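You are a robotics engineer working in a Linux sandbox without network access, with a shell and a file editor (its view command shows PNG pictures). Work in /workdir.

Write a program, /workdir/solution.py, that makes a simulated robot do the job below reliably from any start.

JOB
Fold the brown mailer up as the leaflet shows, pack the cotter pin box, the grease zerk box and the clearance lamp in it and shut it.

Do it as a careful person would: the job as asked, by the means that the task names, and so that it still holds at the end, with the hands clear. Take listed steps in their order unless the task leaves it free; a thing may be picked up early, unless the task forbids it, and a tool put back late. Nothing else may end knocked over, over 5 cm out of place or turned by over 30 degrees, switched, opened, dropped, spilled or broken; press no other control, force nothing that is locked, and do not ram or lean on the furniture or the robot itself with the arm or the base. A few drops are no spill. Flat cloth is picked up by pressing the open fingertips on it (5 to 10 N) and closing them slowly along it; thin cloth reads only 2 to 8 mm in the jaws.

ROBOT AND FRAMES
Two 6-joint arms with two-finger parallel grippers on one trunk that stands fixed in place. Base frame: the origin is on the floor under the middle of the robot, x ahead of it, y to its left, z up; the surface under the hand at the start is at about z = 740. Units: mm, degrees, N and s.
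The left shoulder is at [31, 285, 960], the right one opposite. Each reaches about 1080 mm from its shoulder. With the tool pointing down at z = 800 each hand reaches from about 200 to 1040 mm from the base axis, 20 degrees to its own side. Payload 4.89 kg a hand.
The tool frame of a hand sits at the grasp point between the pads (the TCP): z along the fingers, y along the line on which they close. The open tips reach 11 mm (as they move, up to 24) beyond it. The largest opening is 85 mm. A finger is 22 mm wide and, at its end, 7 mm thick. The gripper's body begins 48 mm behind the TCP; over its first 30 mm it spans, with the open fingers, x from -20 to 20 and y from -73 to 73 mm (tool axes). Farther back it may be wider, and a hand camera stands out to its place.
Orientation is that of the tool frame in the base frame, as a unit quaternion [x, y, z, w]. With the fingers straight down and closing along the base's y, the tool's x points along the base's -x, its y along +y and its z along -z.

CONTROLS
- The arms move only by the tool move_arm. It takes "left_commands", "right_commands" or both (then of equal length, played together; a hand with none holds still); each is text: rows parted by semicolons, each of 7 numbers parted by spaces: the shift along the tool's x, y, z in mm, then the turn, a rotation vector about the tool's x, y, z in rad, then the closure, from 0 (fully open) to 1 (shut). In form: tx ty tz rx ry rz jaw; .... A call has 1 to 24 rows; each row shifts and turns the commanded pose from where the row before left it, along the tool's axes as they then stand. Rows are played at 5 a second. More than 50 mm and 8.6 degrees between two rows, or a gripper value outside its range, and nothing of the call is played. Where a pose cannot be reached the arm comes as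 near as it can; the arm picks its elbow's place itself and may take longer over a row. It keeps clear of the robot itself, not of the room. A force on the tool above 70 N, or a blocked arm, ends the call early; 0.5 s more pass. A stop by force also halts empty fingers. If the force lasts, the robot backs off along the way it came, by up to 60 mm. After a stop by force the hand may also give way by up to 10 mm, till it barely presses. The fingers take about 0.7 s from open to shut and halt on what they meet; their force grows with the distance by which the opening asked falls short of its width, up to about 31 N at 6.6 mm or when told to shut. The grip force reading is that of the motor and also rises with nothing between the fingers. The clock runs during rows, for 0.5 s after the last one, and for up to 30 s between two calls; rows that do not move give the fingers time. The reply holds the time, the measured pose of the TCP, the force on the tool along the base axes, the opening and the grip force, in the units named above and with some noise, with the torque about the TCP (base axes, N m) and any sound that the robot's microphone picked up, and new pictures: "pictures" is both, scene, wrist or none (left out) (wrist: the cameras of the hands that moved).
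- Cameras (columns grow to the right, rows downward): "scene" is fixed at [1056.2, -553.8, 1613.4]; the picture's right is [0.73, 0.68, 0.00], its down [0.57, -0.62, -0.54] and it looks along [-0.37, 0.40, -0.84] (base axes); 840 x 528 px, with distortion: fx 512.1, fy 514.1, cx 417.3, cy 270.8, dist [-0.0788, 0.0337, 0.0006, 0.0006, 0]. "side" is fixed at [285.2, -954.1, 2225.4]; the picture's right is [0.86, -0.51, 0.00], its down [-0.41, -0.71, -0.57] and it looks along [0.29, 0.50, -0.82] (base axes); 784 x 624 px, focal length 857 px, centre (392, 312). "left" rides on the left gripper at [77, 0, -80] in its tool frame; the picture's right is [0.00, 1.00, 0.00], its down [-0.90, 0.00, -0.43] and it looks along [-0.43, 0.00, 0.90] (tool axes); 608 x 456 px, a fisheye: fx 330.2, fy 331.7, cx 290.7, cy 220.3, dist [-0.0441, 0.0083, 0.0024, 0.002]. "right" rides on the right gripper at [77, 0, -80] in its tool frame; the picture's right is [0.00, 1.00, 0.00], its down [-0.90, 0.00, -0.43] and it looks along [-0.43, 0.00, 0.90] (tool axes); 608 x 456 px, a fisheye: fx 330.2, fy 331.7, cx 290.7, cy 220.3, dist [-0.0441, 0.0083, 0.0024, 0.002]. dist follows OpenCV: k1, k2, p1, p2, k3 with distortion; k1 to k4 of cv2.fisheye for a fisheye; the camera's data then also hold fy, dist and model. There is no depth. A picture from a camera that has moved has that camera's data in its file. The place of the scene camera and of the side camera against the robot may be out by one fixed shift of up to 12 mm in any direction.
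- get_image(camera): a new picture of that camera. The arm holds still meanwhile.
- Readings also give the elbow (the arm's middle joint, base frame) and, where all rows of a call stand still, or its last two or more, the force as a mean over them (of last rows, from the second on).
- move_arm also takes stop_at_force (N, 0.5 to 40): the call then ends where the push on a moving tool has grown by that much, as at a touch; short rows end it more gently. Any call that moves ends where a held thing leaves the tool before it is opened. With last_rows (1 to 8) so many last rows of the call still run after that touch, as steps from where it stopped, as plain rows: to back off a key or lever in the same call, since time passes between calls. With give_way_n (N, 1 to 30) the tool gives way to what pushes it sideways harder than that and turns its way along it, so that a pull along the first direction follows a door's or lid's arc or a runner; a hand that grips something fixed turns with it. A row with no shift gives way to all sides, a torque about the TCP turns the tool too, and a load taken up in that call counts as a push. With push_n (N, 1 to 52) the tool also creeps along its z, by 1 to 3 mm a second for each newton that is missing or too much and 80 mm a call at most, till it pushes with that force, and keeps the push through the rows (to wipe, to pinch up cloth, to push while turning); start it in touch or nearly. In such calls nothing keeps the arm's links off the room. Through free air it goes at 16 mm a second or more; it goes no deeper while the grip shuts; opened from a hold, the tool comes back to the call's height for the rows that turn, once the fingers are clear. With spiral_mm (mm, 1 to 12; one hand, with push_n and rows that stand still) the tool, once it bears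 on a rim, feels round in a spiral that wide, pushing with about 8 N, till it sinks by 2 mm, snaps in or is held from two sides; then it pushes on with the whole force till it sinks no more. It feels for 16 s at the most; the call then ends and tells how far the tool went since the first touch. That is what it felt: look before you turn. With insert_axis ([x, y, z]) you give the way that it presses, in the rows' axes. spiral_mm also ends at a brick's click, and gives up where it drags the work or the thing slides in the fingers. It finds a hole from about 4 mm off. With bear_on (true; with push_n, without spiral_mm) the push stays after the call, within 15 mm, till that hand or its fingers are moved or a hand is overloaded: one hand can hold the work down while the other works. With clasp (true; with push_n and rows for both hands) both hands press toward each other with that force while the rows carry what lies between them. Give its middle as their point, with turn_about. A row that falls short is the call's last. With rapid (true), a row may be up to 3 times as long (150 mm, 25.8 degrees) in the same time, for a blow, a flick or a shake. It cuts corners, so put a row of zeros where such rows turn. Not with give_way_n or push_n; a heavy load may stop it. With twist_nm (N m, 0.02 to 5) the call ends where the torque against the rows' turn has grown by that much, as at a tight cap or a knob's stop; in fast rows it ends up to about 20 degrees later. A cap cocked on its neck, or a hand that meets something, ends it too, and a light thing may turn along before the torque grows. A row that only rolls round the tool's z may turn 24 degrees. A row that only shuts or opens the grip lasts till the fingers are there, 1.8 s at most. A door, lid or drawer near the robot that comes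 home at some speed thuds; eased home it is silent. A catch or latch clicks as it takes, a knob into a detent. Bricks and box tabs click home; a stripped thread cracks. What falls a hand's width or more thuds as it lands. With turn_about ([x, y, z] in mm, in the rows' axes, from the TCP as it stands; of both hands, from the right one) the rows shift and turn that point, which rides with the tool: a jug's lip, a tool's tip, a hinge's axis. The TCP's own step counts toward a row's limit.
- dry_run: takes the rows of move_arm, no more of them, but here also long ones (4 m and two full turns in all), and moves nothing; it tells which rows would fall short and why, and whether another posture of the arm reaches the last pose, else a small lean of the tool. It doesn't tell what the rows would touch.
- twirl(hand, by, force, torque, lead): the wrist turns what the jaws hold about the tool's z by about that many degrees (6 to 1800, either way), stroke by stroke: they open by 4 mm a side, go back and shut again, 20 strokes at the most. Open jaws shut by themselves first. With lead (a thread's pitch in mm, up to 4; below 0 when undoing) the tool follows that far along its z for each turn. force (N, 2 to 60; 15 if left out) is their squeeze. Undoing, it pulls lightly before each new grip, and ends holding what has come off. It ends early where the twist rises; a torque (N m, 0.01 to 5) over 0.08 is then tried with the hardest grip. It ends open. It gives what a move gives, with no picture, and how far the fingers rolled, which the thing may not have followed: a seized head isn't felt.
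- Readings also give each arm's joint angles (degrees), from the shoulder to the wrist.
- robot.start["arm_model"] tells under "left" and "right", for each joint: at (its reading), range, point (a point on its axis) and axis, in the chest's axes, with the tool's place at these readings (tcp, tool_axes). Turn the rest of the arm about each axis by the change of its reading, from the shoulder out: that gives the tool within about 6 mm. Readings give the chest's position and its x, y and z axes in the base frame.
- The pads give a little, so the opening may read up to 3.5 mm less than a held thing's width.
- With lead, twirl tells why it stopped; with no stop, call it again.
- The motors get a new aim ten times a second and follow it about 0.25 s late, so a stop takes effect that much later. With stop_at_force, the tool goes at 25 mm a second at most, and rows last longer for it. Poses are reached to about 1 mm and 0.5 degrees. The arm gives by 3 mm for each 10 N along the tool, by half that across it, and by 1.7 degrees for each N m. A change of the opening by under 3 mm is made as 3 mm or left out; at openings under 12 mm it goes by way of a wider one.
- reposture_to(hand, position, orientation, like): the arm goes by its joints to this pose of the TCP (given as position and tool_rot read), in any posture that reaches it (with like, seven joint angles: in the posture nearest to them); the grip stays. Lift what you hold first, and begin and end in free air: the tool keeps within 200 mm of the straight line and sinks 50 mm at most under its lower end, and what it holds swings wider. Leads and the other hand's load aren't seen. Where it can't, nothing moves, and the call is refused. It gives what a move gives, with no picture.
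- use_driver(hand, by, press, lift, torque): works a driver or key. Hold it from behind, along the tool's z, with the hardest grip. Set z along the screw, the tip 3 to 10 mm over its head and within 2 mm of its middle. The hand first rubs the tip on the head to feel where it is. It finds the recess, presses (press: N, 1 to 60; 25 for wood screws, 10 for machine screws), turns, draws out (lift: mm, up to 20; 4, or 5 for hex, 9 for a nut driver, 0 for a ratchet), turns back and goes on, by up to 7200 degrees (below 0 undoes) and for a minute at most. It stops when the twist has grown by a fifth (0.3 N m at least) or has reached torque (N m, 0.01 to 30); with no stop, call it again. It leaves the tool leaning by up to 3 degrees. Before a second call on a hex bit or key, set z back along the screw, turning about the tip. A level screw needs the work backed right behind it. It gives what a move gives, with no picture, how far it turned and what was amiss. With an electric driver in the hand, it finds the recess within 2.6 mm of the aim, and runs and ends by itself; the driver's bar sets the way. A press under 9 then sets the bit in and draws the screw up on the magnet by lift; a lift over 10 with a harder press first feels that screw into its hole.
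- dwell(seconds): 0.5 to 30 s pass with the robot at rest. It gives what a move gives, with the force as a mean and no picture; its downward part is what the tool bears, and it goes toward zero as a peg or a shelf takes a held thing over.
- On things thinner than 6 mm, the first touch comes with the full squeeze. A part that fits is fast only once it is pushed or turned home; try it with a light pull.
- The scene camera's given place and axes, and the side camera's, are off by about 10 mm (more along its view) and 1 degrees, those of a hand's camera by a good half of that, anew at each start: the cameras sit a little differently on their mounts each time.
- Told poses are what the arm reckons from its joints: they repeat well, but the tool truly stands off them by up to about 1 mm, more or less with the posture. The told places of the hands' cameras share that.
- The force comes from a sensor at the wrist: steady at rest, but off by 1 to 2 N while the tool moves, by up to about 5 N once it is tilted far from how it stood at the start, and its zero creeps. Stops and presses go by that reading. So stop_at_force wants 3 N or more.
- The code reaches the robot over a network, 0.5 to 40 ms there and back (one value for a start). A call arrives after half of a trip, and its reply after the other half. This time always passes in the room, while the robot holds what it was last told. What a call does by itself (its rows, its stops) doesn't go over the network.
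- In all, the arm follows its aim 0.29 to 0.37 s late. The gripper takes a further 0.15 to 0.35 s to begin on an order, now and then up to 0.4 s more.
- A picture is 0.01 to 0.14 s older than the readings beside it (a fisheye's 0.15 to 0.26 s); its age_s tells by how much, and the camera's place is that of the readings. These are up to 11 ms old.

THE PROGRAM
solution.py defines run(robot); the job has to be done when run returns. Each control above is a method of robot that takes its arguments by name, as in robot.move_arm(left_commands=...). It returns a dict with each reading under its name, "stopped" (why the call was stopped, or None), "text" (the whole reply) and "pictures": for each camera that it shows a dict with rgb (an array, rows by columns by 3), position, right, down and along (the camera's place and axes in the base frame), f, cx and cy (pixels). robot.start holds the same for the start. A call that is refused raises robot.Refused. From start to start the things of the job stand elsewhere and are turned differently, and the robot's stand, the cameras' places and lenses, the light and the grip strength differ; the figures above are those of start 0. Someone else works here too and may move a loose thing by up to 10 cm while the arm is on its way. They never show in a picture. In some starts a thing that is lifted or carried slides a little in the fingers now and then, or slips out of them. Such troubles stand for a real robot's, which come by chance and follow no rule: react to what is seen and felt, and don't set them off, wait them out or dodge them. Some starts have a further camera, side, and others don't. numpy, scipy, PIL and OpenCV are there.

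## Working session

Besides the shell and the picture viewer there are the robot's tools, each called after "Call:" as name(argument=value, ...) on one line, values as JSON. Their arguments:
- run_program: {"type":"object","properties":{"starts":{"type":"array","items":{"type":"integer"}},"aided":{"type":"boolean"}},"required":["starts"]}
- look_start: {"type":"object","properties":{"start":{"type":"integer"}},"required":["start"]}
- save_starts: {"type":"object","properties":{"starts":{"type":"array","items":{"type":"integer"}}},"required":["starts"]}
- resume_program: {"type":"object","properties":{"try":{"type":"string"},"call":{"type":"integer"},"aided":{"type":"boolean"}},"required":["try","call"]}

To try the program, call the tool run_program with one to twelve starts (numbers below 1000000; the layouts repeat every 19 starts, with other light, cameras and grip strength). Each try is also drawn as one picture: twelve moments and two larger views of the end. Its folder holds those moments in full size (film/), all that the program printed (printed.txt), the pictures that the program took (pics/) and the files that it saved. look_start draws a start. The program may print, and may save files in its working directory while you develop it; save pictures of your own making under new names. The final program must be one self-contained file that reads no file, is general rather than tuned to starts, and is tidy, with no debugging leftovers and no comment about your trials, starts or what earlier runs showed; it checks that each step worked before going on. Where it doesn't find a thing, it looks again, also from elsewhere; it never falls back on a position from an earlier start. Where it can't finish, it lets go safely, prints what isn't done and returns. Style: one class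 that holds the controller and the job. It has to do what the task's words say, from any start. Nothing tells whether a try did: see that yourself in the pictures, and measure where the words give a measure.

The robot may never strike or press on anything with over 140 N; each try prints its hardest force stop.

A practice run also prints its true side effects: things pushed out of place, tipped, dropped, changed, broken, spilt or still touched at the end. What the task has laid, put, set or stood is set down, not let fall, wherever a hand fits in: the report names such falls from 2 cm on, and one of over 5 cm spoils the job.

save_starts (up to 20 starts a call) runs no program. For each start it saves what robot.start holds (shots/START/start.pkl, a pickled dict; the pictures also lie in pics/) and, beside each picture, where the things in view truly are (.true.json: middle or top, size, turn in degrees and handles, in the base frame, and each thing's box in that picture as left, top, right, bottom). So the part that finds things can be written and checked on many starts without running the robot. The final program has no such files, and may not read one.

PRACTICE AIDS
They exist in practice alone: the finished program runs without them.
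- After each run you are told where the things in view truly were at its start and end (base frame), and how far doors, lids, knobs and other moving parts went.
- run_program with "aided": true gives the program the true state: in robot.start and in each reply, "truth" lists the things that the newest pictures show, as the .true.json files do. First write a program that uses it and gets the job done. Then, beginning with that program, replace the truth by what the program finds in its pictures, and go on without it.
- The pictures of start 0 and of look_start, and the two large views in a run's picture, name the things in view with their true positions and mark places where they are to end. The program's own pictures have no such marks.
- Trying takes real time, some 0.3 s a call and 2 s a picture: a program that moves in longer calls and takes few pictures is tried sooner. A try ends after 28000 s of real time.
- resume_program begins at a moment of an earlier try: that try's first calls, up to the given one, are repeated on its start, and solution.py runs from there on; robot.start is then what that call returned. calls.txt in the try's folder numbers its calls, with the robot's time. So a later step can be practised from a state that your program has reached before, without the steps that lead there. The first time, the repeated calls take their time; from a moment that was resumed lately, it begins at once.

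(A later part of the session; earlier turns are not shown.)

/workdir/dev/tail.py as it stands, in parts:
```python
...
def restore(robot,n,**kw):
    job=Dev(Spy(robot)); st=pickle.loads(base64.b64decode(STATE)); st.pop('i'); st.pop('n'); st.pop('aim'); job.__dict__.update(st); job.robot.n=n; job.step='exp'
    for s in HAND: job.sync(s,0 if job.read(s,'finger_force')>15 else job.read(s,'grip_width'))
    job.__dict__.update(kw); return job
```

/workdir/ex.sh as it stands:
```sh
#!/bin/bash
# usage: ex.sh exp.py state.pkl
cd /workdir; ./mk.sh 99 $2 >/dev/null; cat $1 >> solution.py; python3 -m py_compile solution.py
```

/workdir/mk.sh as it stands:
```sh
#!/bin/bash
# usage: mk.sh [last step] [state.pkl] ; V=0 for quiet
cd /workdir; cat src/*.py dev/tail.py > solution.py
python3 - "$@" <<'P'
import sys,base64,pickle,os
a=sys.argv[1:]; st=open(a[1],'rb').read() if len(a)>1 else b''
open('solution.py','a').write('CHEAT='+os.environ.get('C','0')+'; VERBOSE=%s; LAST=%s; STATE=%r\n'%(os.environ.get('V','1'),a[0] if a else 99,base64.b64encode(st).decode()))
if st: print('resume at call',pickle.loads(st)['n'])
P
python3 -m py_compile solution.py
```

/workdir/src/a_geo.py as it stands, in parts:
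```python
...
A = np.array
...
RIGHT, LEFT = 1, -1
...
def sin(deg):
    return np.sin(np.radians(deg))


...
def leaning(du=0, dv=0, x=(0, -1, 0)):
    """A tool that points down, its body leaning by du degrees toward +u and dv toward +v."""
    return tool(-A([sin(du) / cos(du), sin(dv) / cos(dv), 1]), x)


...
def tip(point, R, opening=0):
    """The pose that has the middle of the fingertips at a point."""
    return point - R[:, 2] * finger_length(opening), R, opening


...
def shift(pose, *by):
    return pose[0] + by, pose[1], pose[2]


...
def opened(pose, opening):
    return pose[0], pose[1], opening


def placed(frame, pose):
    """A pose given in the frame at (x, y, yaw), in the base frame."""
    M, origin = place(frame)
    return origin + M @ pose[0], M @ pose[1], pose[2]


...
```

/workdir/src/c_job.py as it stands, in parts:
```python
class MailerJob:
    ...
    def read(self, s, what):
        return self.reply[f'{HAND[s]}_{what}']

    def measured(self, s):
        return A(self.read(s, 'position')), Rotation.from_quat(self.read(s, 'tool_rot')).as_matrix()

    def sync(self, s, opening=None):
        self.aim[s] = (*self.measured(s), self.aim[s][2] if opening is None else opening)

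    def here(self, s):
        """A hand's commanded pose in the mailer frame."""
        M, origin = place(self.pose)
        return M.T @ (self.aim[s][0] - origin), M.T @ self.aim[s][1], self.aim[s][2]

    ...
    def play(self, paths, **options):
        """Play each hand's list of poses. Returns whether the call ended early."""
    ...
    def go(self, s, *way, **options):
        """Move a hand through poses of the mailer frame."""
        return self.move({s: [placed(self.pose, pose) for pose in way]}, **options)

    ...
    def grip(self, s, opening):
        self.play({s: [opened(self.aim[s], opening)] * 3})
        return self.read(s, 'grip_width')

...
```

```bash
cd /workdir; cat > dev/e1.py <<'P'
def run(robot):
    j=restore(robot,117,pose=A([584.1,52.,-88.8])); s=RIGHT; j.sync(s,58); j.sync(LEFT,0)
    def P(opening,w,lean,cmd=None):
        R=leaning(-s*lean,-5); u=100+max(0,30*sin(lean))-opening/2
        p=tip((s*u,-5,w),R,opening); return placed(j.pose,(p[0],p[1],opening if cmd is None else cmd))
    def rep(l):
        t=(l,'w',j.read(s,'grip_width'),'f',j.read(s,'finger_force'),'F',j.read(s,'ft_force'),'z',j.measured(s)[0][2],'click' if j.clicked else '')
        j.robot.new={}; j.robot.get_image(camera='right'); j.robot.get_image(camera='left'); n=j.robot.new
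        print(*t,*['%s%.1f'%(k[6],n['brown mailer '+k]['now']) for k in('right wall top','right inner wall') if 'brown mailer '+k in n])
    for o,w in ((46,32),(37,24)): j.play({s:[P(o,w,0)]*4})
    for q in [(37,20,10),(29,17,10),(24,17,8),(19,17,5),(14,17,2),(10,15,0,0)]:
        j.play({s:[P(*q)]*4}); rep(q)
    R=leaning(0,-5); j.grip(s,11); rep('loose')
    j.go(s, opened(tip((95 * s, -5, -8), R), 11), step=1.5, stop_at_force=22); rep('palm')
    j.play({s:[j.aim[s]]*3}); rep('stay')
    j.go(s,shift(j.here(s),0,0,-4)); rep('deeper')
    j.grip(s,26); j.go(s, opened(tip((95 * s, -5, 92), R), 26)); rep('up')
    j.play({s: [placed(j.pose, tip((91 * s, -5, 84), R))] * 5})
    j.go(s, tip((91 * s, -5, 65), R), step=1.5, stop_at_force=20); rep('tip')
    j.go(s,shift(j.here(s),0,0,-4)); rep('deeper')
    j.go(s,shift(j.here(s),0,0,40)); rep('off')
P
V=0 ./ex.sh dev/e1.py runs/062_start2011/state2.pkl
```

```text
(no output)
```

Call:
resume_program(try="062_start2011", call=117, aided=true)

```text
start 2011: the program ran to its end; ended at 284 s after 46 calls; force stops 0; side effects: order box front is still touched; picture: runs/064_start2011/film.png
truly, at the start (base frame, mm): brown mailer middle [655.0, 54.0, 741.0], turned -89.0 degrees; cotter pin box middle [787.0, 277.0, 748.0], turned 83.0 degrees; brown mailer inside top [659.0, 54.0, 743.0], turned -89.0 degrees; grease zerk box middle [645.0, 369.0, 748.0], turned -153.0 degrees; clearance lamp middle [621.0, -373.0, 748.0], turned 118.0 degrees; brown mailer left inner wall middle [651.0, 268.0, 741.0], turned to 0.0 degrees (shut 90.0, open 0.0); brown mailer left wall top middle [652.0, 229.0, 741.0], turned to 0.0 degrees (shut 90.0, open 0.0); brown mailer right inner wall middle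 [658.0, -160.0, 741.0], turned to 0.0 degrees (shut 90.0, open 0.0); brown mailer right wall top middle [658.0, -120.0, 741.0], turned to 0.0 degrees (shut 90.0, open 0.0); brown mailer left outer wall middle [652.0, 189.0, 741.0], turned to -0.0 degrees (shut 90.0, open 0.0); brown mailer left front ear middle [561.0, 173.0, 741.0], turned to -0.0 degrees (shut 90.0, open 0.0); brown mailer right front ear middle [565.0, -67.0, 741.0], turned to -0.0 degrees (shut 90.0, open 0.0); brown mailer right outer wall middle [657.0, -81.0, 741.0], turned to -0.0 degrees (shut 90.0, open 0.0); brown mailer left back ear middle [744.0, 176.0, 741.0], turned to 0.0 degrees (shut 90.0, open 0.0); brown mailer right back ear middle [748.0, -64.0, 741.0], turned to 0.0 degrees (shut 90.0, open 0.0); brown mailer front wall middle [562.0, 53.0, 741.0], turned to -0.0 degrees (shut 90.0, open 0.0)
truly, at the end (base frame, mm): brown mailer middle [583.0, 52.0, 742.0], turned -89.0 degrees; cotter pin box middle [787.0, 277.0, 748.0], turned 83.0 degrees; brown mailer inside top [587.0, 52.0, 743.0], turned -89.0 degrees; grease zerk box middle [645.0, 369.0, 748.0], turned -153.0 degrees; clearance lamp middle [621.0, -373.0, 748.0], turned 118.0 degrees; brown mailer front wall middle [526.0, 50.0, 778.0], turned to 89.9 degrees (shut 90.0, open 0.0); brown mailer right wall top middle [585.0, -44.0, 814.0], turned to 93.2 degrees (shut 90.0, open 0.0); brown mailer right lid wing middle [645.0, -61.0, 869.0], turned to 1.4 degrees (shut 90.0, open 0.0); brown mailer left front ear middle [521.0, 170.0, 777.0], turned to -5.6 degrees (shut 90.0, open 0.0); brown mailer right inner wall middle [585.0, -40.0, 778.0], turned to 86.2 degrees (shut 90.0, open 0.0); brown mailer right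 outer wall middle [585.0, -47.0, 778.0], turned to 89.6 degrees (shut 90.0, open 0.0); brown mailer right front ear middle [554.0, -44.0, 777.0], turned to 89.5 degrees (shut 90.0, open 0.0); brown mailer right back ear middle [618.0, -43.0, 777.0], turned to 89.5 degrees (shut 90.0, open 0.0); brown mailer lid middle [643.0, 53.0, 869.0], turned to 1.1 degrees (shut 90.0, open 0.0); brown mailer left outer wall middle [580.0, 187.0, 742.0], turned to 0.5 degrees (shut 90.0, open 0.0); brown mailer back wall middle [641.0, 53.0, 778.0], turned to 88.0 degrees (shut 90.0, open 0.0)
truly, parts that move: brown mailer left inner wall turns from 90 (shut) to 0 (open) degrees: 0 at the start, 0 to 0 on the way, 0 at the end; brown mailer left wall top turns from 90 (shut) to 0 (open) degrees: 0 at the start, 0 to 1.2 on the way, 1.2 at the end; brown mailer right inner wall turns from 90 (shut) to 0 (open) degrees: 0 at the start, 0 to 107.1 on the way, 86.2 at the end; brown mailer right wall top turns from 90 (shut) to 0 (open) degrees: 0 at the start, 0 to 98.9 on the way, 93.2 at the end; brown mailer left outer wall turns from 90 (shut) to 0 (open) degrees: -0 at the start, -0 to 0.5 on the way, 0.5 at the end; brown mailer left front ear turns from 90 (shut) to 0 (open) degrees: -0 at the start, -5.6 to -0 on the way, -5.6 at the end; brown mailer right front ear turns from 90 (shut) to 0 (open) degrees: -0 at the start, -0 to 91 on the way, 89.5 at the end; brown mailer right outer wall turns from 90 (shut) to 0 (open) degrees: -0 at the start, -0 to 90.4 on the way, 89.6 at the end
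(37, 20, 10) w 38.8 f 2.8 F [1.1, -3.6, 2.8] z 783.0  w98.9 i61.0
(29, 17, 10) w 34.8 f 8.4 F [-0.7, -0.1, 9.0] z 783.1  w90.3 i73.1
(24, 17, 8) w 28.1 f 6.8 F [0.1, 0.7, 6.3] z 783.6  w79.9 i87.7
(19, 17, 5) w 21.2 f 5.9 F [-0.7, 2.7, 6.1] z 783.5  w74.2 i96.6
(14, 17, 2) w 17.2 f 6.6 F [-0.3, 4.1, 5.9] z 783.5  w72.9 i100.2
(10, 15, 0, 0) w 9.2 f 19.9 F [-1.7, 0.1, 9.0] z 782.8  w73.1 i107.0
loose w 11.2 f 0.1 F [1.3, 0.5, -0.1] z 782.7  w79.2 i100.2
palm w 11.2 f 0.1 F [1.0, -0.3, 2.3] z 769.0 click w90.9 i89.5
stay w 11.2 f 0.1 F [2.1, 1.3, 2.5] z 768.9 click w90.7 i88.7
deeper w 11.2 f 0.0 F [-0.5, -0.2, 11.3] z 768.6 click w90.7 i88.7
up w 26.4 f 0.1 F [0.5, 0.3, -0.5] z 854.4 click w90.7 i88.7
tip w 0.0 f 15.4 F [0.8, -0.2, 2.7] z 840.4 click w94.1 i86.2
deeper w 0.0 f 15.0 F [-0.6, -0.7, 11.2] z 840.1 click w94.1 i86.2
off w 0.0 f 15.0 F [0.5, 0.2, -0.3] z 875.3 click w93.2 i86.2
```

```bash
cd /workdir; wc -l src/*.py; cat src/d_fold.py
```

```text
  226 src/a_geo.py
  285 src/b_vis.py
  429 src/c_job.py
  549 src/d_fold.py
 1489 total

    # Front and back wall

    @staticmethod
    def behind_back(angle, low=0):
        """The right finger behind the back wall: far up on the lid, or (low = 1) on the wall."""
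        high_body = A([0.85, ramp(angle, (15, 90, 140), (.1, .3, .1)),
                       ramp(angle, (15, 90, 140), (.45, .4, .6))])
        low_body = A([ramp(angle, (80, 140), k) for k in ((.62, .55), (.58, .3), (.53, .78))])
        body = unit((1 - low) * high_body + low * low_body)
        point, normal = outer_face('back', {'back': angle}, 58 - 8 * low, 252.5 - 136 * low)
        return touch(point, normal, pointing(body), 28 * max(0, -body @ normal))

    @staticmethod
    def behind_front(angle):
        """The right finger under the front wall, or against it once it stands."""
        R = leaning(15, ramp(angle, (90, 150), (-28, -5)))
        v = -ramp(angle, (70, 100), (128.5, 118.5))
        point, _ = outer_face('front', {'front': angle}, 35, v)
        return tip(point + R @ (11, 0, ramp(angle, (0, 40, 70, 100), (18, 13, 10, 0))), R)

    def raise_back(self):
        """Tip the blank over the table's edge, get a finger under its lid and lift that."""
        self.slide_to(self.goal)
        R = self.behind_back(10)[1]
        self.move({s: [placed(self.pose, pose) for pose in way] for s, way in (
            (LEFT, [tip((-40, -120, 60), leaning()), tip((-40, -120, 10), leaning())]),
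            (RIGHT, [tip((130, 262, 110), R), tip((120, 262, 24), R)]))})
        self.go(LEFT, tip((-40, -120, -5), leaning()), step=3)
        self.go(RIGHT, tip((58, 254, 18), R), step=15)
        self.go(LEFT, tip((-40, -120, 50), leaning()), step=8)
        self.hold_down(LEFT, -65, -10, leaning(-50, -10), 35)
        self.sweep(RIGHT, self.behind_back, 12, 100, 5)
        self.sweep(RIGHT, self.behind_back, 100, 36, 8, 0)
        self.go(RIGHT, shift(self.here(RIGHT), 130, 0, 10), tip((215, 100, 200), R))
        self.folds['back'] = 39
        self.inspect(RIGHT, free=('back', 'lid'))
        if self.folds['back'] < 25:
            self.let_up(LEFT)

    def raise_front(self):
        start = self.behind_front(-8)
        self.go(RIGHT, tip((100, -150, 80), start[1]), shift(start, 0, -30, 60),
                shift(start, 0, -30, 0), start)
        self.sweep(RIGHT, self.behind_front, -8, 100)
        self.sweep(RIGHT, self.behind_front, 100, 42, 8, 0)
        self.go(RIGHT, shift(self.here(RIGHT), 0, -15, 80))
        self.folds['front'] = 49
        self.inspect(RIGHT, free=('front',))

    def overfold_back(self):
        start = self.behind_back(self.folds['back'] - 6)
        self.go(RIGHT, shift(start, 150, -20, 50), shift(start, 130, 0, 10), start)
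        self.sweep(RIGHT, self.behind_back, self.folds['back'] - 6, 128, rest=0)
        self.sweep(RIGHT, lambda low: self.behind_back(128, low), 0, 1, 0.12)
        self.sweep(RIGHT, lambda angle: self.behind_back(angle, 1), 128, 157.5)
        self.wait(10)
        self.sweep(RIGHT, lambda angle: self.behind_back(angle, 1), 157.5, 82)
        self.go(RIGHT, shift(self.here(RIGHT), 150, 14, 40), tip((230, 0, 200), leaning(25, 0)))
        self.folds.update({'back': 89, ('back ear', RIGHT): -19, ('back ear', LEFT): -19})

    def overfold_front(self):
        first = self.folds['front'] - 4
        start = self.behind_front(first)
        self.go(RIGHT, shift(start, 30, -20, 70), shift(start, 0, -10, 0), start)
        self.sweep(RIGHT, self.behind_front, first, 150)
        self.wait(10)
        self.sweep(RIGHT, self.behind_front, 150, 65)
        self.go(RIGHT, shift(self.here(RIGHT), 60, -10, 80))
        self.folds.update({'front': 87, ('front ear', RIGHT): -9, ('front ear', LEFT): -9})

    def overfold_walls(self):
        """Card springs back by almost half, so each wall is bent far past upright."""
        self.hold_down(LEFT, -190, 0, leaning(-30, 0), 40)
        if self.folds['back'] < 83:
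            self.overfold_back()
        if self.folds['front'] < 78:
            self.overfold_front()
        self.let_up(LEFT)
        self.inspect(*HAND, free=('front', 'back', 'lid'))

    def stand_walls(self):
        self.persist(self.raise_back, {'back': 25})
        self.persist(self.raise_front, {'front': 25})
        self.let_up(LEFT)
        self.persist(self.overfold_walls, {'back': 83, 'front': 78})

    # Ears and side walls

    def grip_front(self, s, u=38, lean=25):
        """Hold the mailer by its front wall."""
        R = leaning(lean * s, 0, (s, 0, 0))
        seat = tip((u * s, -57, 37), R)
        for _ in range(3):
            self.go(s, *(opened(pose, 38) for pose in (
                tip((200 * s, -80, 170), R), shift(backed(seat, 80), 0, -6, 0), seat)))
            if 1.5 < self.grip(s, 0) < 6:
                self.go(s, shift(seat, 0, 0.5, -1))
                self.folds['front'] = 90
                return
            self.release_front(s)
            self.inspect(*HAND, free=('front',))
        raise RuntimeError('the front wall is not in the fingers')

    def release_front(self, s):
        self.grip(s, 30)
        out = backed(self.here(s), 80)
        self.go(s, out, opened(tip((215 * s, -80, 170), out[1]), 30))

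    def fold_ears(self, s):
        rigid = self.folds.get(('outer', -s), 0) > 45      # else the back wall gives way

        def back(angle):
            body = (s * ramp(angle, (60, 110, 160), (.77, .55, .25)),
                    ramp(angle, (-36, 40, 75, 110, 160), (.4, .12, -.17, -.33, -.38)),
                    ramp(angle, (60, 110, 160), (.58, .78, .9)))
            wall = 89 if rigid else ramp(angle, (0, 60, 100, 160), (88, 90, 87, 75))
            face = outer_face(('back ear', s), {'back': wall, ('back ear', s): angle},
                              s * 135.3, ramp(angle, (75, 130), (73.5, 86.5)))
            return touch(*face, tool(-A(body), (0, -1, ramp(angle, (0, 90), (0.5, 0)))))

        def front(angle):
            face = outer_face(('front ear', s), {'front': 90, ('front ear', s): angle},
                              s * 133.8, -100.5)
            return touch(*face, leaning(s * ramp(angle, (90, 160), (25, 20)),
                                        ramp(angle, (0, 90, 160), (-15, -10, 3))))
        start = back(-38)
        self.go(s, tip((220 * s, -40, 130), start[1]), shift(start, 60 * s, 10, 45), start)
        peak = 157 if rigid else 160
        self.sweep(s, back, -38, peak, 10)
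        self.wait(4)
        self.sweep(s, back, peak, 70, 10)
        start = front(-30)
        self.go(s, shift(self.here(s), 50 * s, 0, 75), shift(start, 20 * s, -5, 60), start)
        self.sweep(s, front, -30, 157, 10)
        self.wait(4)
        self.sweep(s, front, 157, 70, 10)
        self.go(s, shift(self.here(s), 50 * s, 0, 55))
        self.folds.update({('front ear', s): 90, ('back ear', s): 90})
        if not rigid:
            self.right_back(s)
        self.inspect(s, free=('back', 'lid', ('front ear', s), ('back ear', s)), v=55)

    def right_back(self, s):
        """Push the back wall upright again; if it leans, its ear jams the side wall."""
        def behind(angle):
            return touch(*outer_face('back', {'back': angle}, 70 * s, 166.5),
                         pointing((0.8 * s, 0.45, 0.4)))
        self.go(s, shift(behind(55), 130 * s, 0, 40), behind(55))
        self.sweep(s, behind, 55, 100)
        self.sweep(s, behind, 100, 70)
        self.go(s, shift(self.here(s), 140 * s, 0, 30))
        self.folds['back'] = 88

    def regrip_front(self, s):
        self.release_front(s)
        self.inspect(*HAND, free=('back', 'lid'))
        self.grip_front(s)

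    def get_under(self, s, start):
        """The holding hand tilts the mailer, so that a finger gets under the side panel.

        Returns False if the mailer slid in the holding hand meanwhile.
        """
        seat = self.here(-s)

        def tilted(angle):
            Q, pivot = turn((0, -s, 0), angle), A([-99 * s, 0, 0])
            return pivot + Q @ (seat[0] - pivot), Q @ seat[1], 0
        self.go(s, shift(start, 45 * s, 0, 60), shift(start, 45 * s, 0, 0))
        level = self.measured(-s)[0][2]
        self.sweep(-s, tilted, 0, 8, 2)
        self.go(s, start, step=15)
        self.sweep(-s, tilted, 8, 0, 2)
        if self.measured(-s)[0][2] < level + 2.5:
            return True
        self.go(s, shift(start, 45 * s, 0, 0), shift(start, 45 * s, 0, 90))
        return False

    def raise_side(self, s):
        R = leaning(45 * s, 0)

        def under(angle):
            if angle > 45:
                return touch(*outer_face(('outer', s), {('outer', s): angle}, 223.2 * s, -25), R)
            rim, _ = outer_face(('outer', s), {('outer', s): angle}, 248.2 * s, -25)
            depth = ramp(angle, (14, 45), (18, 25))
            return tip(rim + (s * 0.707 * (12 - depth), 0, -0.707 * (12 + depth) - 1.5), R)
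        for _ in range(4):
            if self.get_under(s, under(14)):
                self.sweep(s, under, 14, 97)
                return
            self.regrip_front(-s)
        raise RuntimeError('the front wall keeps sliding in the fingers')

    def roll_side(self, s):
        """Roll the upright side panel over the ears."""
        def over(angle, opening=58):
            R = leaning(s * ramp(angle, (100, 150), (15, 0)), -5)
            rim = min(0.75 * angle, 90)
            normal = A([s * cos(angle), 0, sin(angle)])
            crease = A([s * (98.2 - 6.8 * sin(rim)), -5, 74.6 + 6.8 * cos(rim)])
            along = ramp(angle, (0, 90, 180), (50, 48, 45)) * A([-s * sin(angle), 0, cos(angle)])
            point = crease + along + 1.5 * normal
            outline = A([(x, s * y, z) for x in (-10, 10)
                         for y, z in ((-3.5, 0), (3.5, 0), (8.5, -6))])
            point = point - normal * (outline @ R.T @ normal).min()
            return tip(point - R[:, 1] * s * (opening / 2 + 3.5), R, opening)
        self.go(s, over(15, 0))
        self.play({s: [placed(self.pose, over(35))] * 6})
        self.sweep(s, over, 35, 125)

    def regain_side(self, s):
        """Straddle a rolled side wall that has sprung back, and push it upright again."""
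        def astride(angle, part=0):
            R, opening = leaning(35 * s * (1 - part), -5), 85 - 39 * part
            u = s * (158.7 - 30 * part)
            point, _ = outer_face(('outer', s), {('outer', s): angle}, u, -5)
            return tip(point + R[:, 1] * s * opening / 2, R, opening)
        first = self.folds['outer', s] - 8
        self.go(s, shift(astride(first), 50 * s, 0, 90), shift(astride(first), 35 * s, 0, 0))
        self.go(s, astride(first), step=12)
        self.sweep(s, astride, first, 89, 5)
        self.sweep(s, lambda part: astride(89, part), 0, 1, 0.1)

    def pinch_side(self, s):
        """Pinch the rolled wall and press its tabs home with the palm."""
        R = leaning(0, -5)
        self.clicked = False
        for opening, w in ((46, 32), (37, 24), (29, 17), (20, 14)):
            narrower = tip((s * (100 - opening / 2), -5, w), R, opening)
            self.play({s: [placed(self.pose, narrower)] * 4})
        for _ in range(3):
            self.play({s: [placed(self.pose, tip((95 * s, -5, 14), R))] * 6})
            if not 6 < self.read(s, 'grip_width') < 14:
                break
            self.folds.update({('outer', s): 90, ('rim', s): 92, ('inner', s): 88})
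            self.grip(s, 11)
            self.go(s, opened(tip((95 * s, -5, -8), R), 11), step=1.5, stop_at_force=22)
            self.play({s: [self.aim[s]] * 3})
            if self.clicked:
                break
            self.go(s, opened(tip((92 * s, -5, 14), R), 16))
        self.grip(s, 26)
        self.go(s, opened(tip((95 * s, -5, 92), R), 26))
        if self.clicked:
            self.play({s: [placed(self.pose, tip((91 * s, -5, 84), R))] * 5})
            self.go(s, tip((91 * s, -5, 65), R), step=1.5, stop_at_force=20)
        self.go(s, shift(self.here(s), 0, -10, 45), tip((215 * s, -60, 170), R))

    def close_side(self, s):
        if self.folds['back'] < 85:
            self.right_back(s)
        if self.folds.get(('inner', s)):
            self.regain_side(s)
        else:
            self.raise_side(s)
            self.roll_side(s)
        self.pinch_side(s)
        if not self.clicked and self.folds.get(('inner', s)):
            self.folds.update({('outer', s): 50, ('rim', s): 65, ('inner', s): 55})
        self.inspect(s, free=('back', 'lid', ('outer', s)))
        if self.folds['outer', s] < 80:
            self.regrip_front(-s)
        else:
            self.folds.update({('rim', s): 92, ('inner', s): 88})

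    def lock_side(self, s):
        self.grip_front(-s)
        self.inspect(s, free=('back', 'lid'))
        self.persist(lambda: self.fold_ears(s), {('front ear', s): 70, ('back ear', s): 70})
        self.persist(lambda: self.close_side(s), {('outer', s): 80})
        self.release_front(-s)
        self.inspect(*HAND, free=('back', 'lid'))

    # Packing

    def local(self, name):
        """A thing's u, v and turn in the mailer frame."""
        M, origin = place(self.pose)
        pose = self.things[name]
        return A([*(pose[:2] - origin[:2]) @ M[:2, :2], wrap(pose[2] - self.pose[2] - 90, 180)])

    def berth(self, u, v=4):
        return A([*moved(self.pose, (u, v)), self.pose[2] + 90])

    def inside(self, name):
        return (np.abs(self.local(name)[:2]) < (90, 55)).all()

    def bring(self, s, name, u):
        """Carry a thing round the lid and set it down in the mailer, unless it slips.

        Beside a wall there is room for the hand only if it tilts the thing.
        """
        R, tilt = leaning(0, -12), BERTHS[name][1]
        self.go(-s, tip((-s * 300, -45, 255), leaning(-25 * s, 0)))
        if self.inside(name):
            self.go(s, tip((0, -8, 130), R))
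            self.pick(s, name, CARD)
            way = []
        else:
            side, back, _ = self.local(name)
            side = s * max(abs(side), 290)
            self.go(s, tip((s * 300, -30, 150), R), tip((side, min(back, 220), 130), R))
            self.pick(s, name)
            back = min(self.local(name)[1], 220)
            way = [self.grasp_pose(name, self.berth(*at), lift) for at, lift in (
                ((side, back), 19), ((side, -5), 19), ((s * 170, -5), 19), ((s * 165, -5), 86))]
        way += [self.grasp_pose(name, self.berth(0, -5), 86)]
        if not self.carry(name, shift(self.aim[s], 0, 0, 19), *way):
            return
        self.things[name] = self.berth(0, -5)
        self.spot(s, name, 70, 86)
        v = 4 - np.clip(self.local(name)[1] + 5, -12, 12)       # it may be held off its middle
        if not self.carry(name, self.grasp_pose(name, self.berth(u, v), 75, tilt)):
            return
        for end in (self.berth(u + off, v) for off in (0, 3, -3, 6, -6)):
            if not self.carry(name, self.grasp_pose(name, end, 24, tilt)):
                return
            if self.lower(name, end, CARD, tilt) < 7:
                break
        self.release(name)

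    def nudge(self, s, name, u):
        """Slide a thing in the mailer by a finger on its top, the other hand backing the wall."""
        now, v, _ = self.local(name)
        stop = touch(A([-s * 99.7, 0, 25]), A([-s, 0, 0]), leaning(-50 * s, 0), 0.5)
        start, end = (tip((at[0], at[1], CARD + THINGS[name][2]), leaning(-at[0] / 3, -12))
                      for at in ((now, v), (u - 2.5 * s, 4)))
        self.go(-s, shift(stop, -70 * s, 0, 90), shift(stop, -15 * s, 0, 0), stop)
        self.go(s, shift(start, 0, 0, 100), shift(start, 0, 0, 25))
        self.go(s, shift(start, 0, 0, -6), step=2, stop_at_force=5)
        depth = self.here(s)[0][2] - start[0][2] - 3.5
        self.go(s, *(shift(pose, 0, 0, depth) for pose in (start, end, end)), step=5)
        self.go(s, shift(end, 0, 0, 40))
        self.go(-s, shift(stop, -15 * s, 0, 0), shift(stop, -130 * s, -20, 130))

    def check_on(self, s, name):
        """Find where a thing lies now: in the mailer, or else on the table."""
        u, v, w = self.here(s)[0]
        if abs(u) > 150:
            self.go(s, shift(self.here(s), 0, 0, max(130 - w, 0)),
                    tip((s * max(abs(u), 300), min(v, 220), 150), leaning(0, -12)),
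                    tip((s * 300, -50, 150), leaning(0, -12)))
        else:
            self.go(s, shift(self.here(s), 0, -10, max(140 - w, 0)))
        over = self.local(name)[0] if self.inside(name) else 0
        self.go(s, tip((over - s * 55, -22, 135), leaning(0, -14, (s, 0, 0))))
        expected, self.things[name] = self.things[name], self.berth(0, 0)
        found = self.spot(s, name, 125, CARD) is not None and self.inside(name)
        self.go(s, tip((s * 215, -70, 180), leaning(0, -14, (s, -1, 0))))
        self.inspect(*HAND, free=('lid',))
        if not found:
            self.things[name] = expected
            if self.spot(s, name, 400) is None:
                self.things[name] = find_thing(self.overview(), name, (750, 0), 720)
                self.park(*HAND)
                self.expect(self.things[name] is not None, f'the {name} is not to be found')

    def pack(self, name):
        """The two boxes go to the sides, the lamp between them."""
        place_u, tilt = BERTHS[name]
        if not tilt:
            gap = [self.local(box)[0] - np.sign(BERTHS[box][0]) * THINGS[box][1] / 2
                   for box in THINGS if box != name]
            place_u = np.clip(np.mean(gap), -15, 15)
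        for attempt in range(7):
            u, v, angle = self.local(name)
            s = RIGHT if u > 0 else LEFT
            square = abs(angle) < 14 or abs(angle) > 40 or attempt > 4
            if not self.inside(name):
                self.bring(s, name, place_u)
            elif square and abs(u - place_u) < 6 + 2 * attempt and -9 < v < 19:
                return
            elif abs(u) < 22 and abs(angle) < 40:
                self.bring(s, name, place_u)
            else:
                target = place_u if square else 0
                s = RIGHT if u > target else LEFT
                self.nudge(s, name, target)
            self.check_on(s, name)
        self.expect(self.inside(name), f'the {name} does not get into the mailer')

    def clear_wall(self, name):
        """The lid's wings go down along the side walls, so a box has to keep off these."""
        length, width, _ = THINGS[name]
        s = np.sign(BERTHS[name][0])
        limit = 77 - 2 * s          # tucking the lid in jolts the things a little to the right
        for _ in range(4):
            self.check_on(s, name)
            u, _, angle = self.local(name)
            excess = s * u + (width * cos(angle) + length * abs(sin(angle))) / 2 - limit
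            if excess < 0:
                return
            self.nudge(s, name, u - s * (excess + 6))
        raise RuntimeError(f'the {name} lies in the way of the lid')

    def clear_walls(self):
        for name, (_, tilt) in BERTHS.items():
            if tilt:
                self.clear_wall(name)

    # Wings, tuck flap and lid

    def fold_wing(self, s, peak=158):
        def behind(angle):
            folds = {'back': 90, ('wing', s): angle,
                     'lid': ramp(angle, (0, 20, 60, 90, 120, 150, 170), (0, 9, 6, 0, -6, -10, -11))}
            around, up = (ramp(angle, (0, 90, 170), k) for k in ((30, -5, -38), (25, 20, 15)))
            return touch(*outer_face(('wing', s), folds, s * 133.8, 191.5),
                         pointing((s * cos(around) * cos(up), sin(around) * cos(up), sin(up))))
        start = behind(-25)
        self.go(s, tip((260 * s, -60, 170), start[1]), shift(start, 90 * s, 10, 20), start)
        self.sweep(s, behind, -25, peak, 10)
        self.wait(3)
        self.sweep(s, behind, peak, 70, 10)
        self.go(s, shift(self.here(s), 130 * s, 0, 30))
        self.folds['wing', s] = 95

    def fold_flap(self, peak=105):
        def pinch(angle, opening=0):
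            Q, t = panel_frame('flap', {'back': 90, 'lid': ramp(angle, (0, 70), (0, -15)),
                                        'flap': angle})
            R = tool(Q @ (-cos(55), -sin(55), 0), Q[:, 0])
            return opened(tip(t + Q @ (42, 261, 1.5), R), opening)
        start = pinch(0, 38)
        self.go(RIGHT, opened(tip((240, -20, 260), start[1]), 38), backed(start, 90), start)
        if 1.5 < self.grip(RIGHT, 0) < 6:
            self.sweep(RIGHT, pinch, 0, peak, 7)
            self.wait(3)
            self.sweep(RIGHT, pinch, peak, 55, 7)
            self.folds['flap'] = 52
        self.grip(RIGHT, 38)
        self.go(RIGHT, backed(self.here(RIGHT), 100))

    def crease_left(self):
        self.grip_front(RIGHT, 14, 8)
        self.fold_wing(LEFT)
        self.release_front(RIGHT)
        self.inspect(*HAND, free=('lid', ('wing', LEFT)))

    def crease_right(self):
        self.grip_front(LEFT, 14, 8)
        if self.folds.get('flap', 0) < 35:
            self.fold_flap()
        if self.folds.get(('wing', RIGHT), 0) < 84:
            self.fold_wing(RIGHT)
        self.release_front(LEFT)
        self.inspect(*HAND, free=('lid', 'flap', ('wing', LEFT), ('wing', RIGHT)))

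    def crease_lid(self):
        self.persist(self.crease_left, {('wing', LEFT): 84})
        self.persist(self.crease_right, {'flap': 35, ('wing', RIGHT): 84})

    def tuck_lid(self):
        """One open hand spans lid and flap, curls the flap in and steers it behind the wall."""
        span, u = 62, -12

        def fork(on_lid, way):
            R = tool(np.cross((1, 0, 0), way), (1, 0, 0))
            return tip(on_lid + way * span / 2, R, span)

        def curling(step):
            lid, flap, down = (ramp(step, range(len(CURL)), column) for column in CURL.T)
            folds = {'back': 90, 'lid': lid, 'flap': flap}
            back = np.sqrt(span ** 2 - (down * sin(flap)) ** 2) - down * cos(flap)
            on_flap = outer_face('flap', folds, u, 239 + down)[0]
            way = unit(on_flap - outer_face('lid', folds, u, 239 - back)[0])
            steepest = ramp(step, (0, 3), (8, 27))
            if way[2] > sin(steepest):
                way = A([0, -cos(steepest), sin(steepest)])
            return fork(on_flap - way * span, way)

        def pressing(lid):
            slope = ramp(lid, (76, 80), (last_slope, 15))
            back = ramp(lid, (76, 80, 86), (62, 54, 50))
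            return fork(outer_face('lid', {'back': 90, 'lid': lid}, u, 239 - back)[0],
                        A([0, -cos(slope), sin(slope)]))
        R = pointing((-0.68, 0.47, 0.56))
        stop = touch(A([-35, 58.5, 45]), A([0, 1, 0]), R)
        self.go(LEFT, tip((-240, 60, 150), R), tip((-170, 130, 90), R), shift(stop, 0, 25, 0), stop)
        first = min(ramp(self.folds['lid'] - 4, CURL[:, 0], range(len(CURL))), len(CURL) - 2)
        start = curling(first)
        self.go(RIGHT, tip((200, 20, 280), start[1], span), shift(start, 0, 0, 45), start)
        self.sweep(RIGHT, curling, first, len(CURL) - 1, 0.25, 0)
        last_slope = np.degrees(np.arcsin(self.here(RIGHT)[1][2, 1]))
        self.sweep(RIGHT, pressing, 76, 92, 1)
        self.go(RIGHT, shift(self.here(RIGHT), 0, 0, 90), tip((200, -45, 200), leaning(25, 0)))
        self.go(LEFT, shift(stop, 0, 25, 0), tip((-170, 130, 90), R), tip((-240, 60, 150), R))
        self.folds.update({'lid': 90, 'flap': 110})

    def press_lid(self):
        R = leaning(0, -5)
        above = [tip((150, -40, 150), R), tip((0, -40, 140), R)]
        self.go(RIGHT, *above, tip((0, -40, 118), R))
        self.go(RIGHT, tip((0, -40, 68), R), step=2.5, stop_at_force=10)
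        self.go(RIGHT, *reversed(above))

    def shut_lid(self):
        if self.folds['lid'] < 70:
            self.tuck_lid()
            self.inspect(*HAND, free=('lid',), low=True)
        if self.folds['lid'] >= 70:
            self.press_lid()
            self.inspect(*HAND, free=('lid',), low=True)

    # The job

    def steps(self):
        return [('laying the blank out', self.lay_out),
                ('front and back wall', self.stand_walls),
                ('right side wall', lambda: self.lock_side(RIGHT)),
                ('left side wall', lambda: self.lock_side(LEFT)),
                *((f'packing the {name}', lambda name=name: self.pack(name)) for name in THINGS),
                ('making room for the wings', self.clear_walls),
                ('wings and tuck flap', self.crease_lid),
                ('shutting the lid', lambda: self.persist(self.shut_lid, {'lid': 86}))]

    def let_go(self, s):
        """Set down what a hand holds, open it and draw it back."""
        self.wait(0.5)
        self.sync(s)
        if self.carrier == s:
            down = TABLE + 25 - self.aim[s][0][2]
            self.move({s: [shift(self.aim[s], 0, 0, down)]}, step=4, stop_at_force=4)
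            self.carrier = None
        self.grip(s, self.read(s, 'grip_width') + 12)
        if self.aim[s][0][2] < TABLE + 280:
            away = backed(self.aim[s], 90)
            self.move({s: [away, shift(away, -40, -s * 60, 40)]}, step=20)

    def run(self):
        steps = self.steps()
        try:
            while steps:
                steps[0][1]()
                del steps[0]
            print('The mailer is folded, packed and shut.')
        except (RuntimeError, self.robot.Refused) as trouble:
            print(f'Stopped: {trouble}. Not done: ' + ', '.join(name for name, _ in steps) + '.')
            for s in HAND:
                try:
                    self.let_go(s)
                except (RuntimeError, self.robot.Refused) as trouble:
                    print(f'The {HAND[s]} hand is not clear: {trouble}.')


def run(robot):
    MailerJob(robot).run()
```

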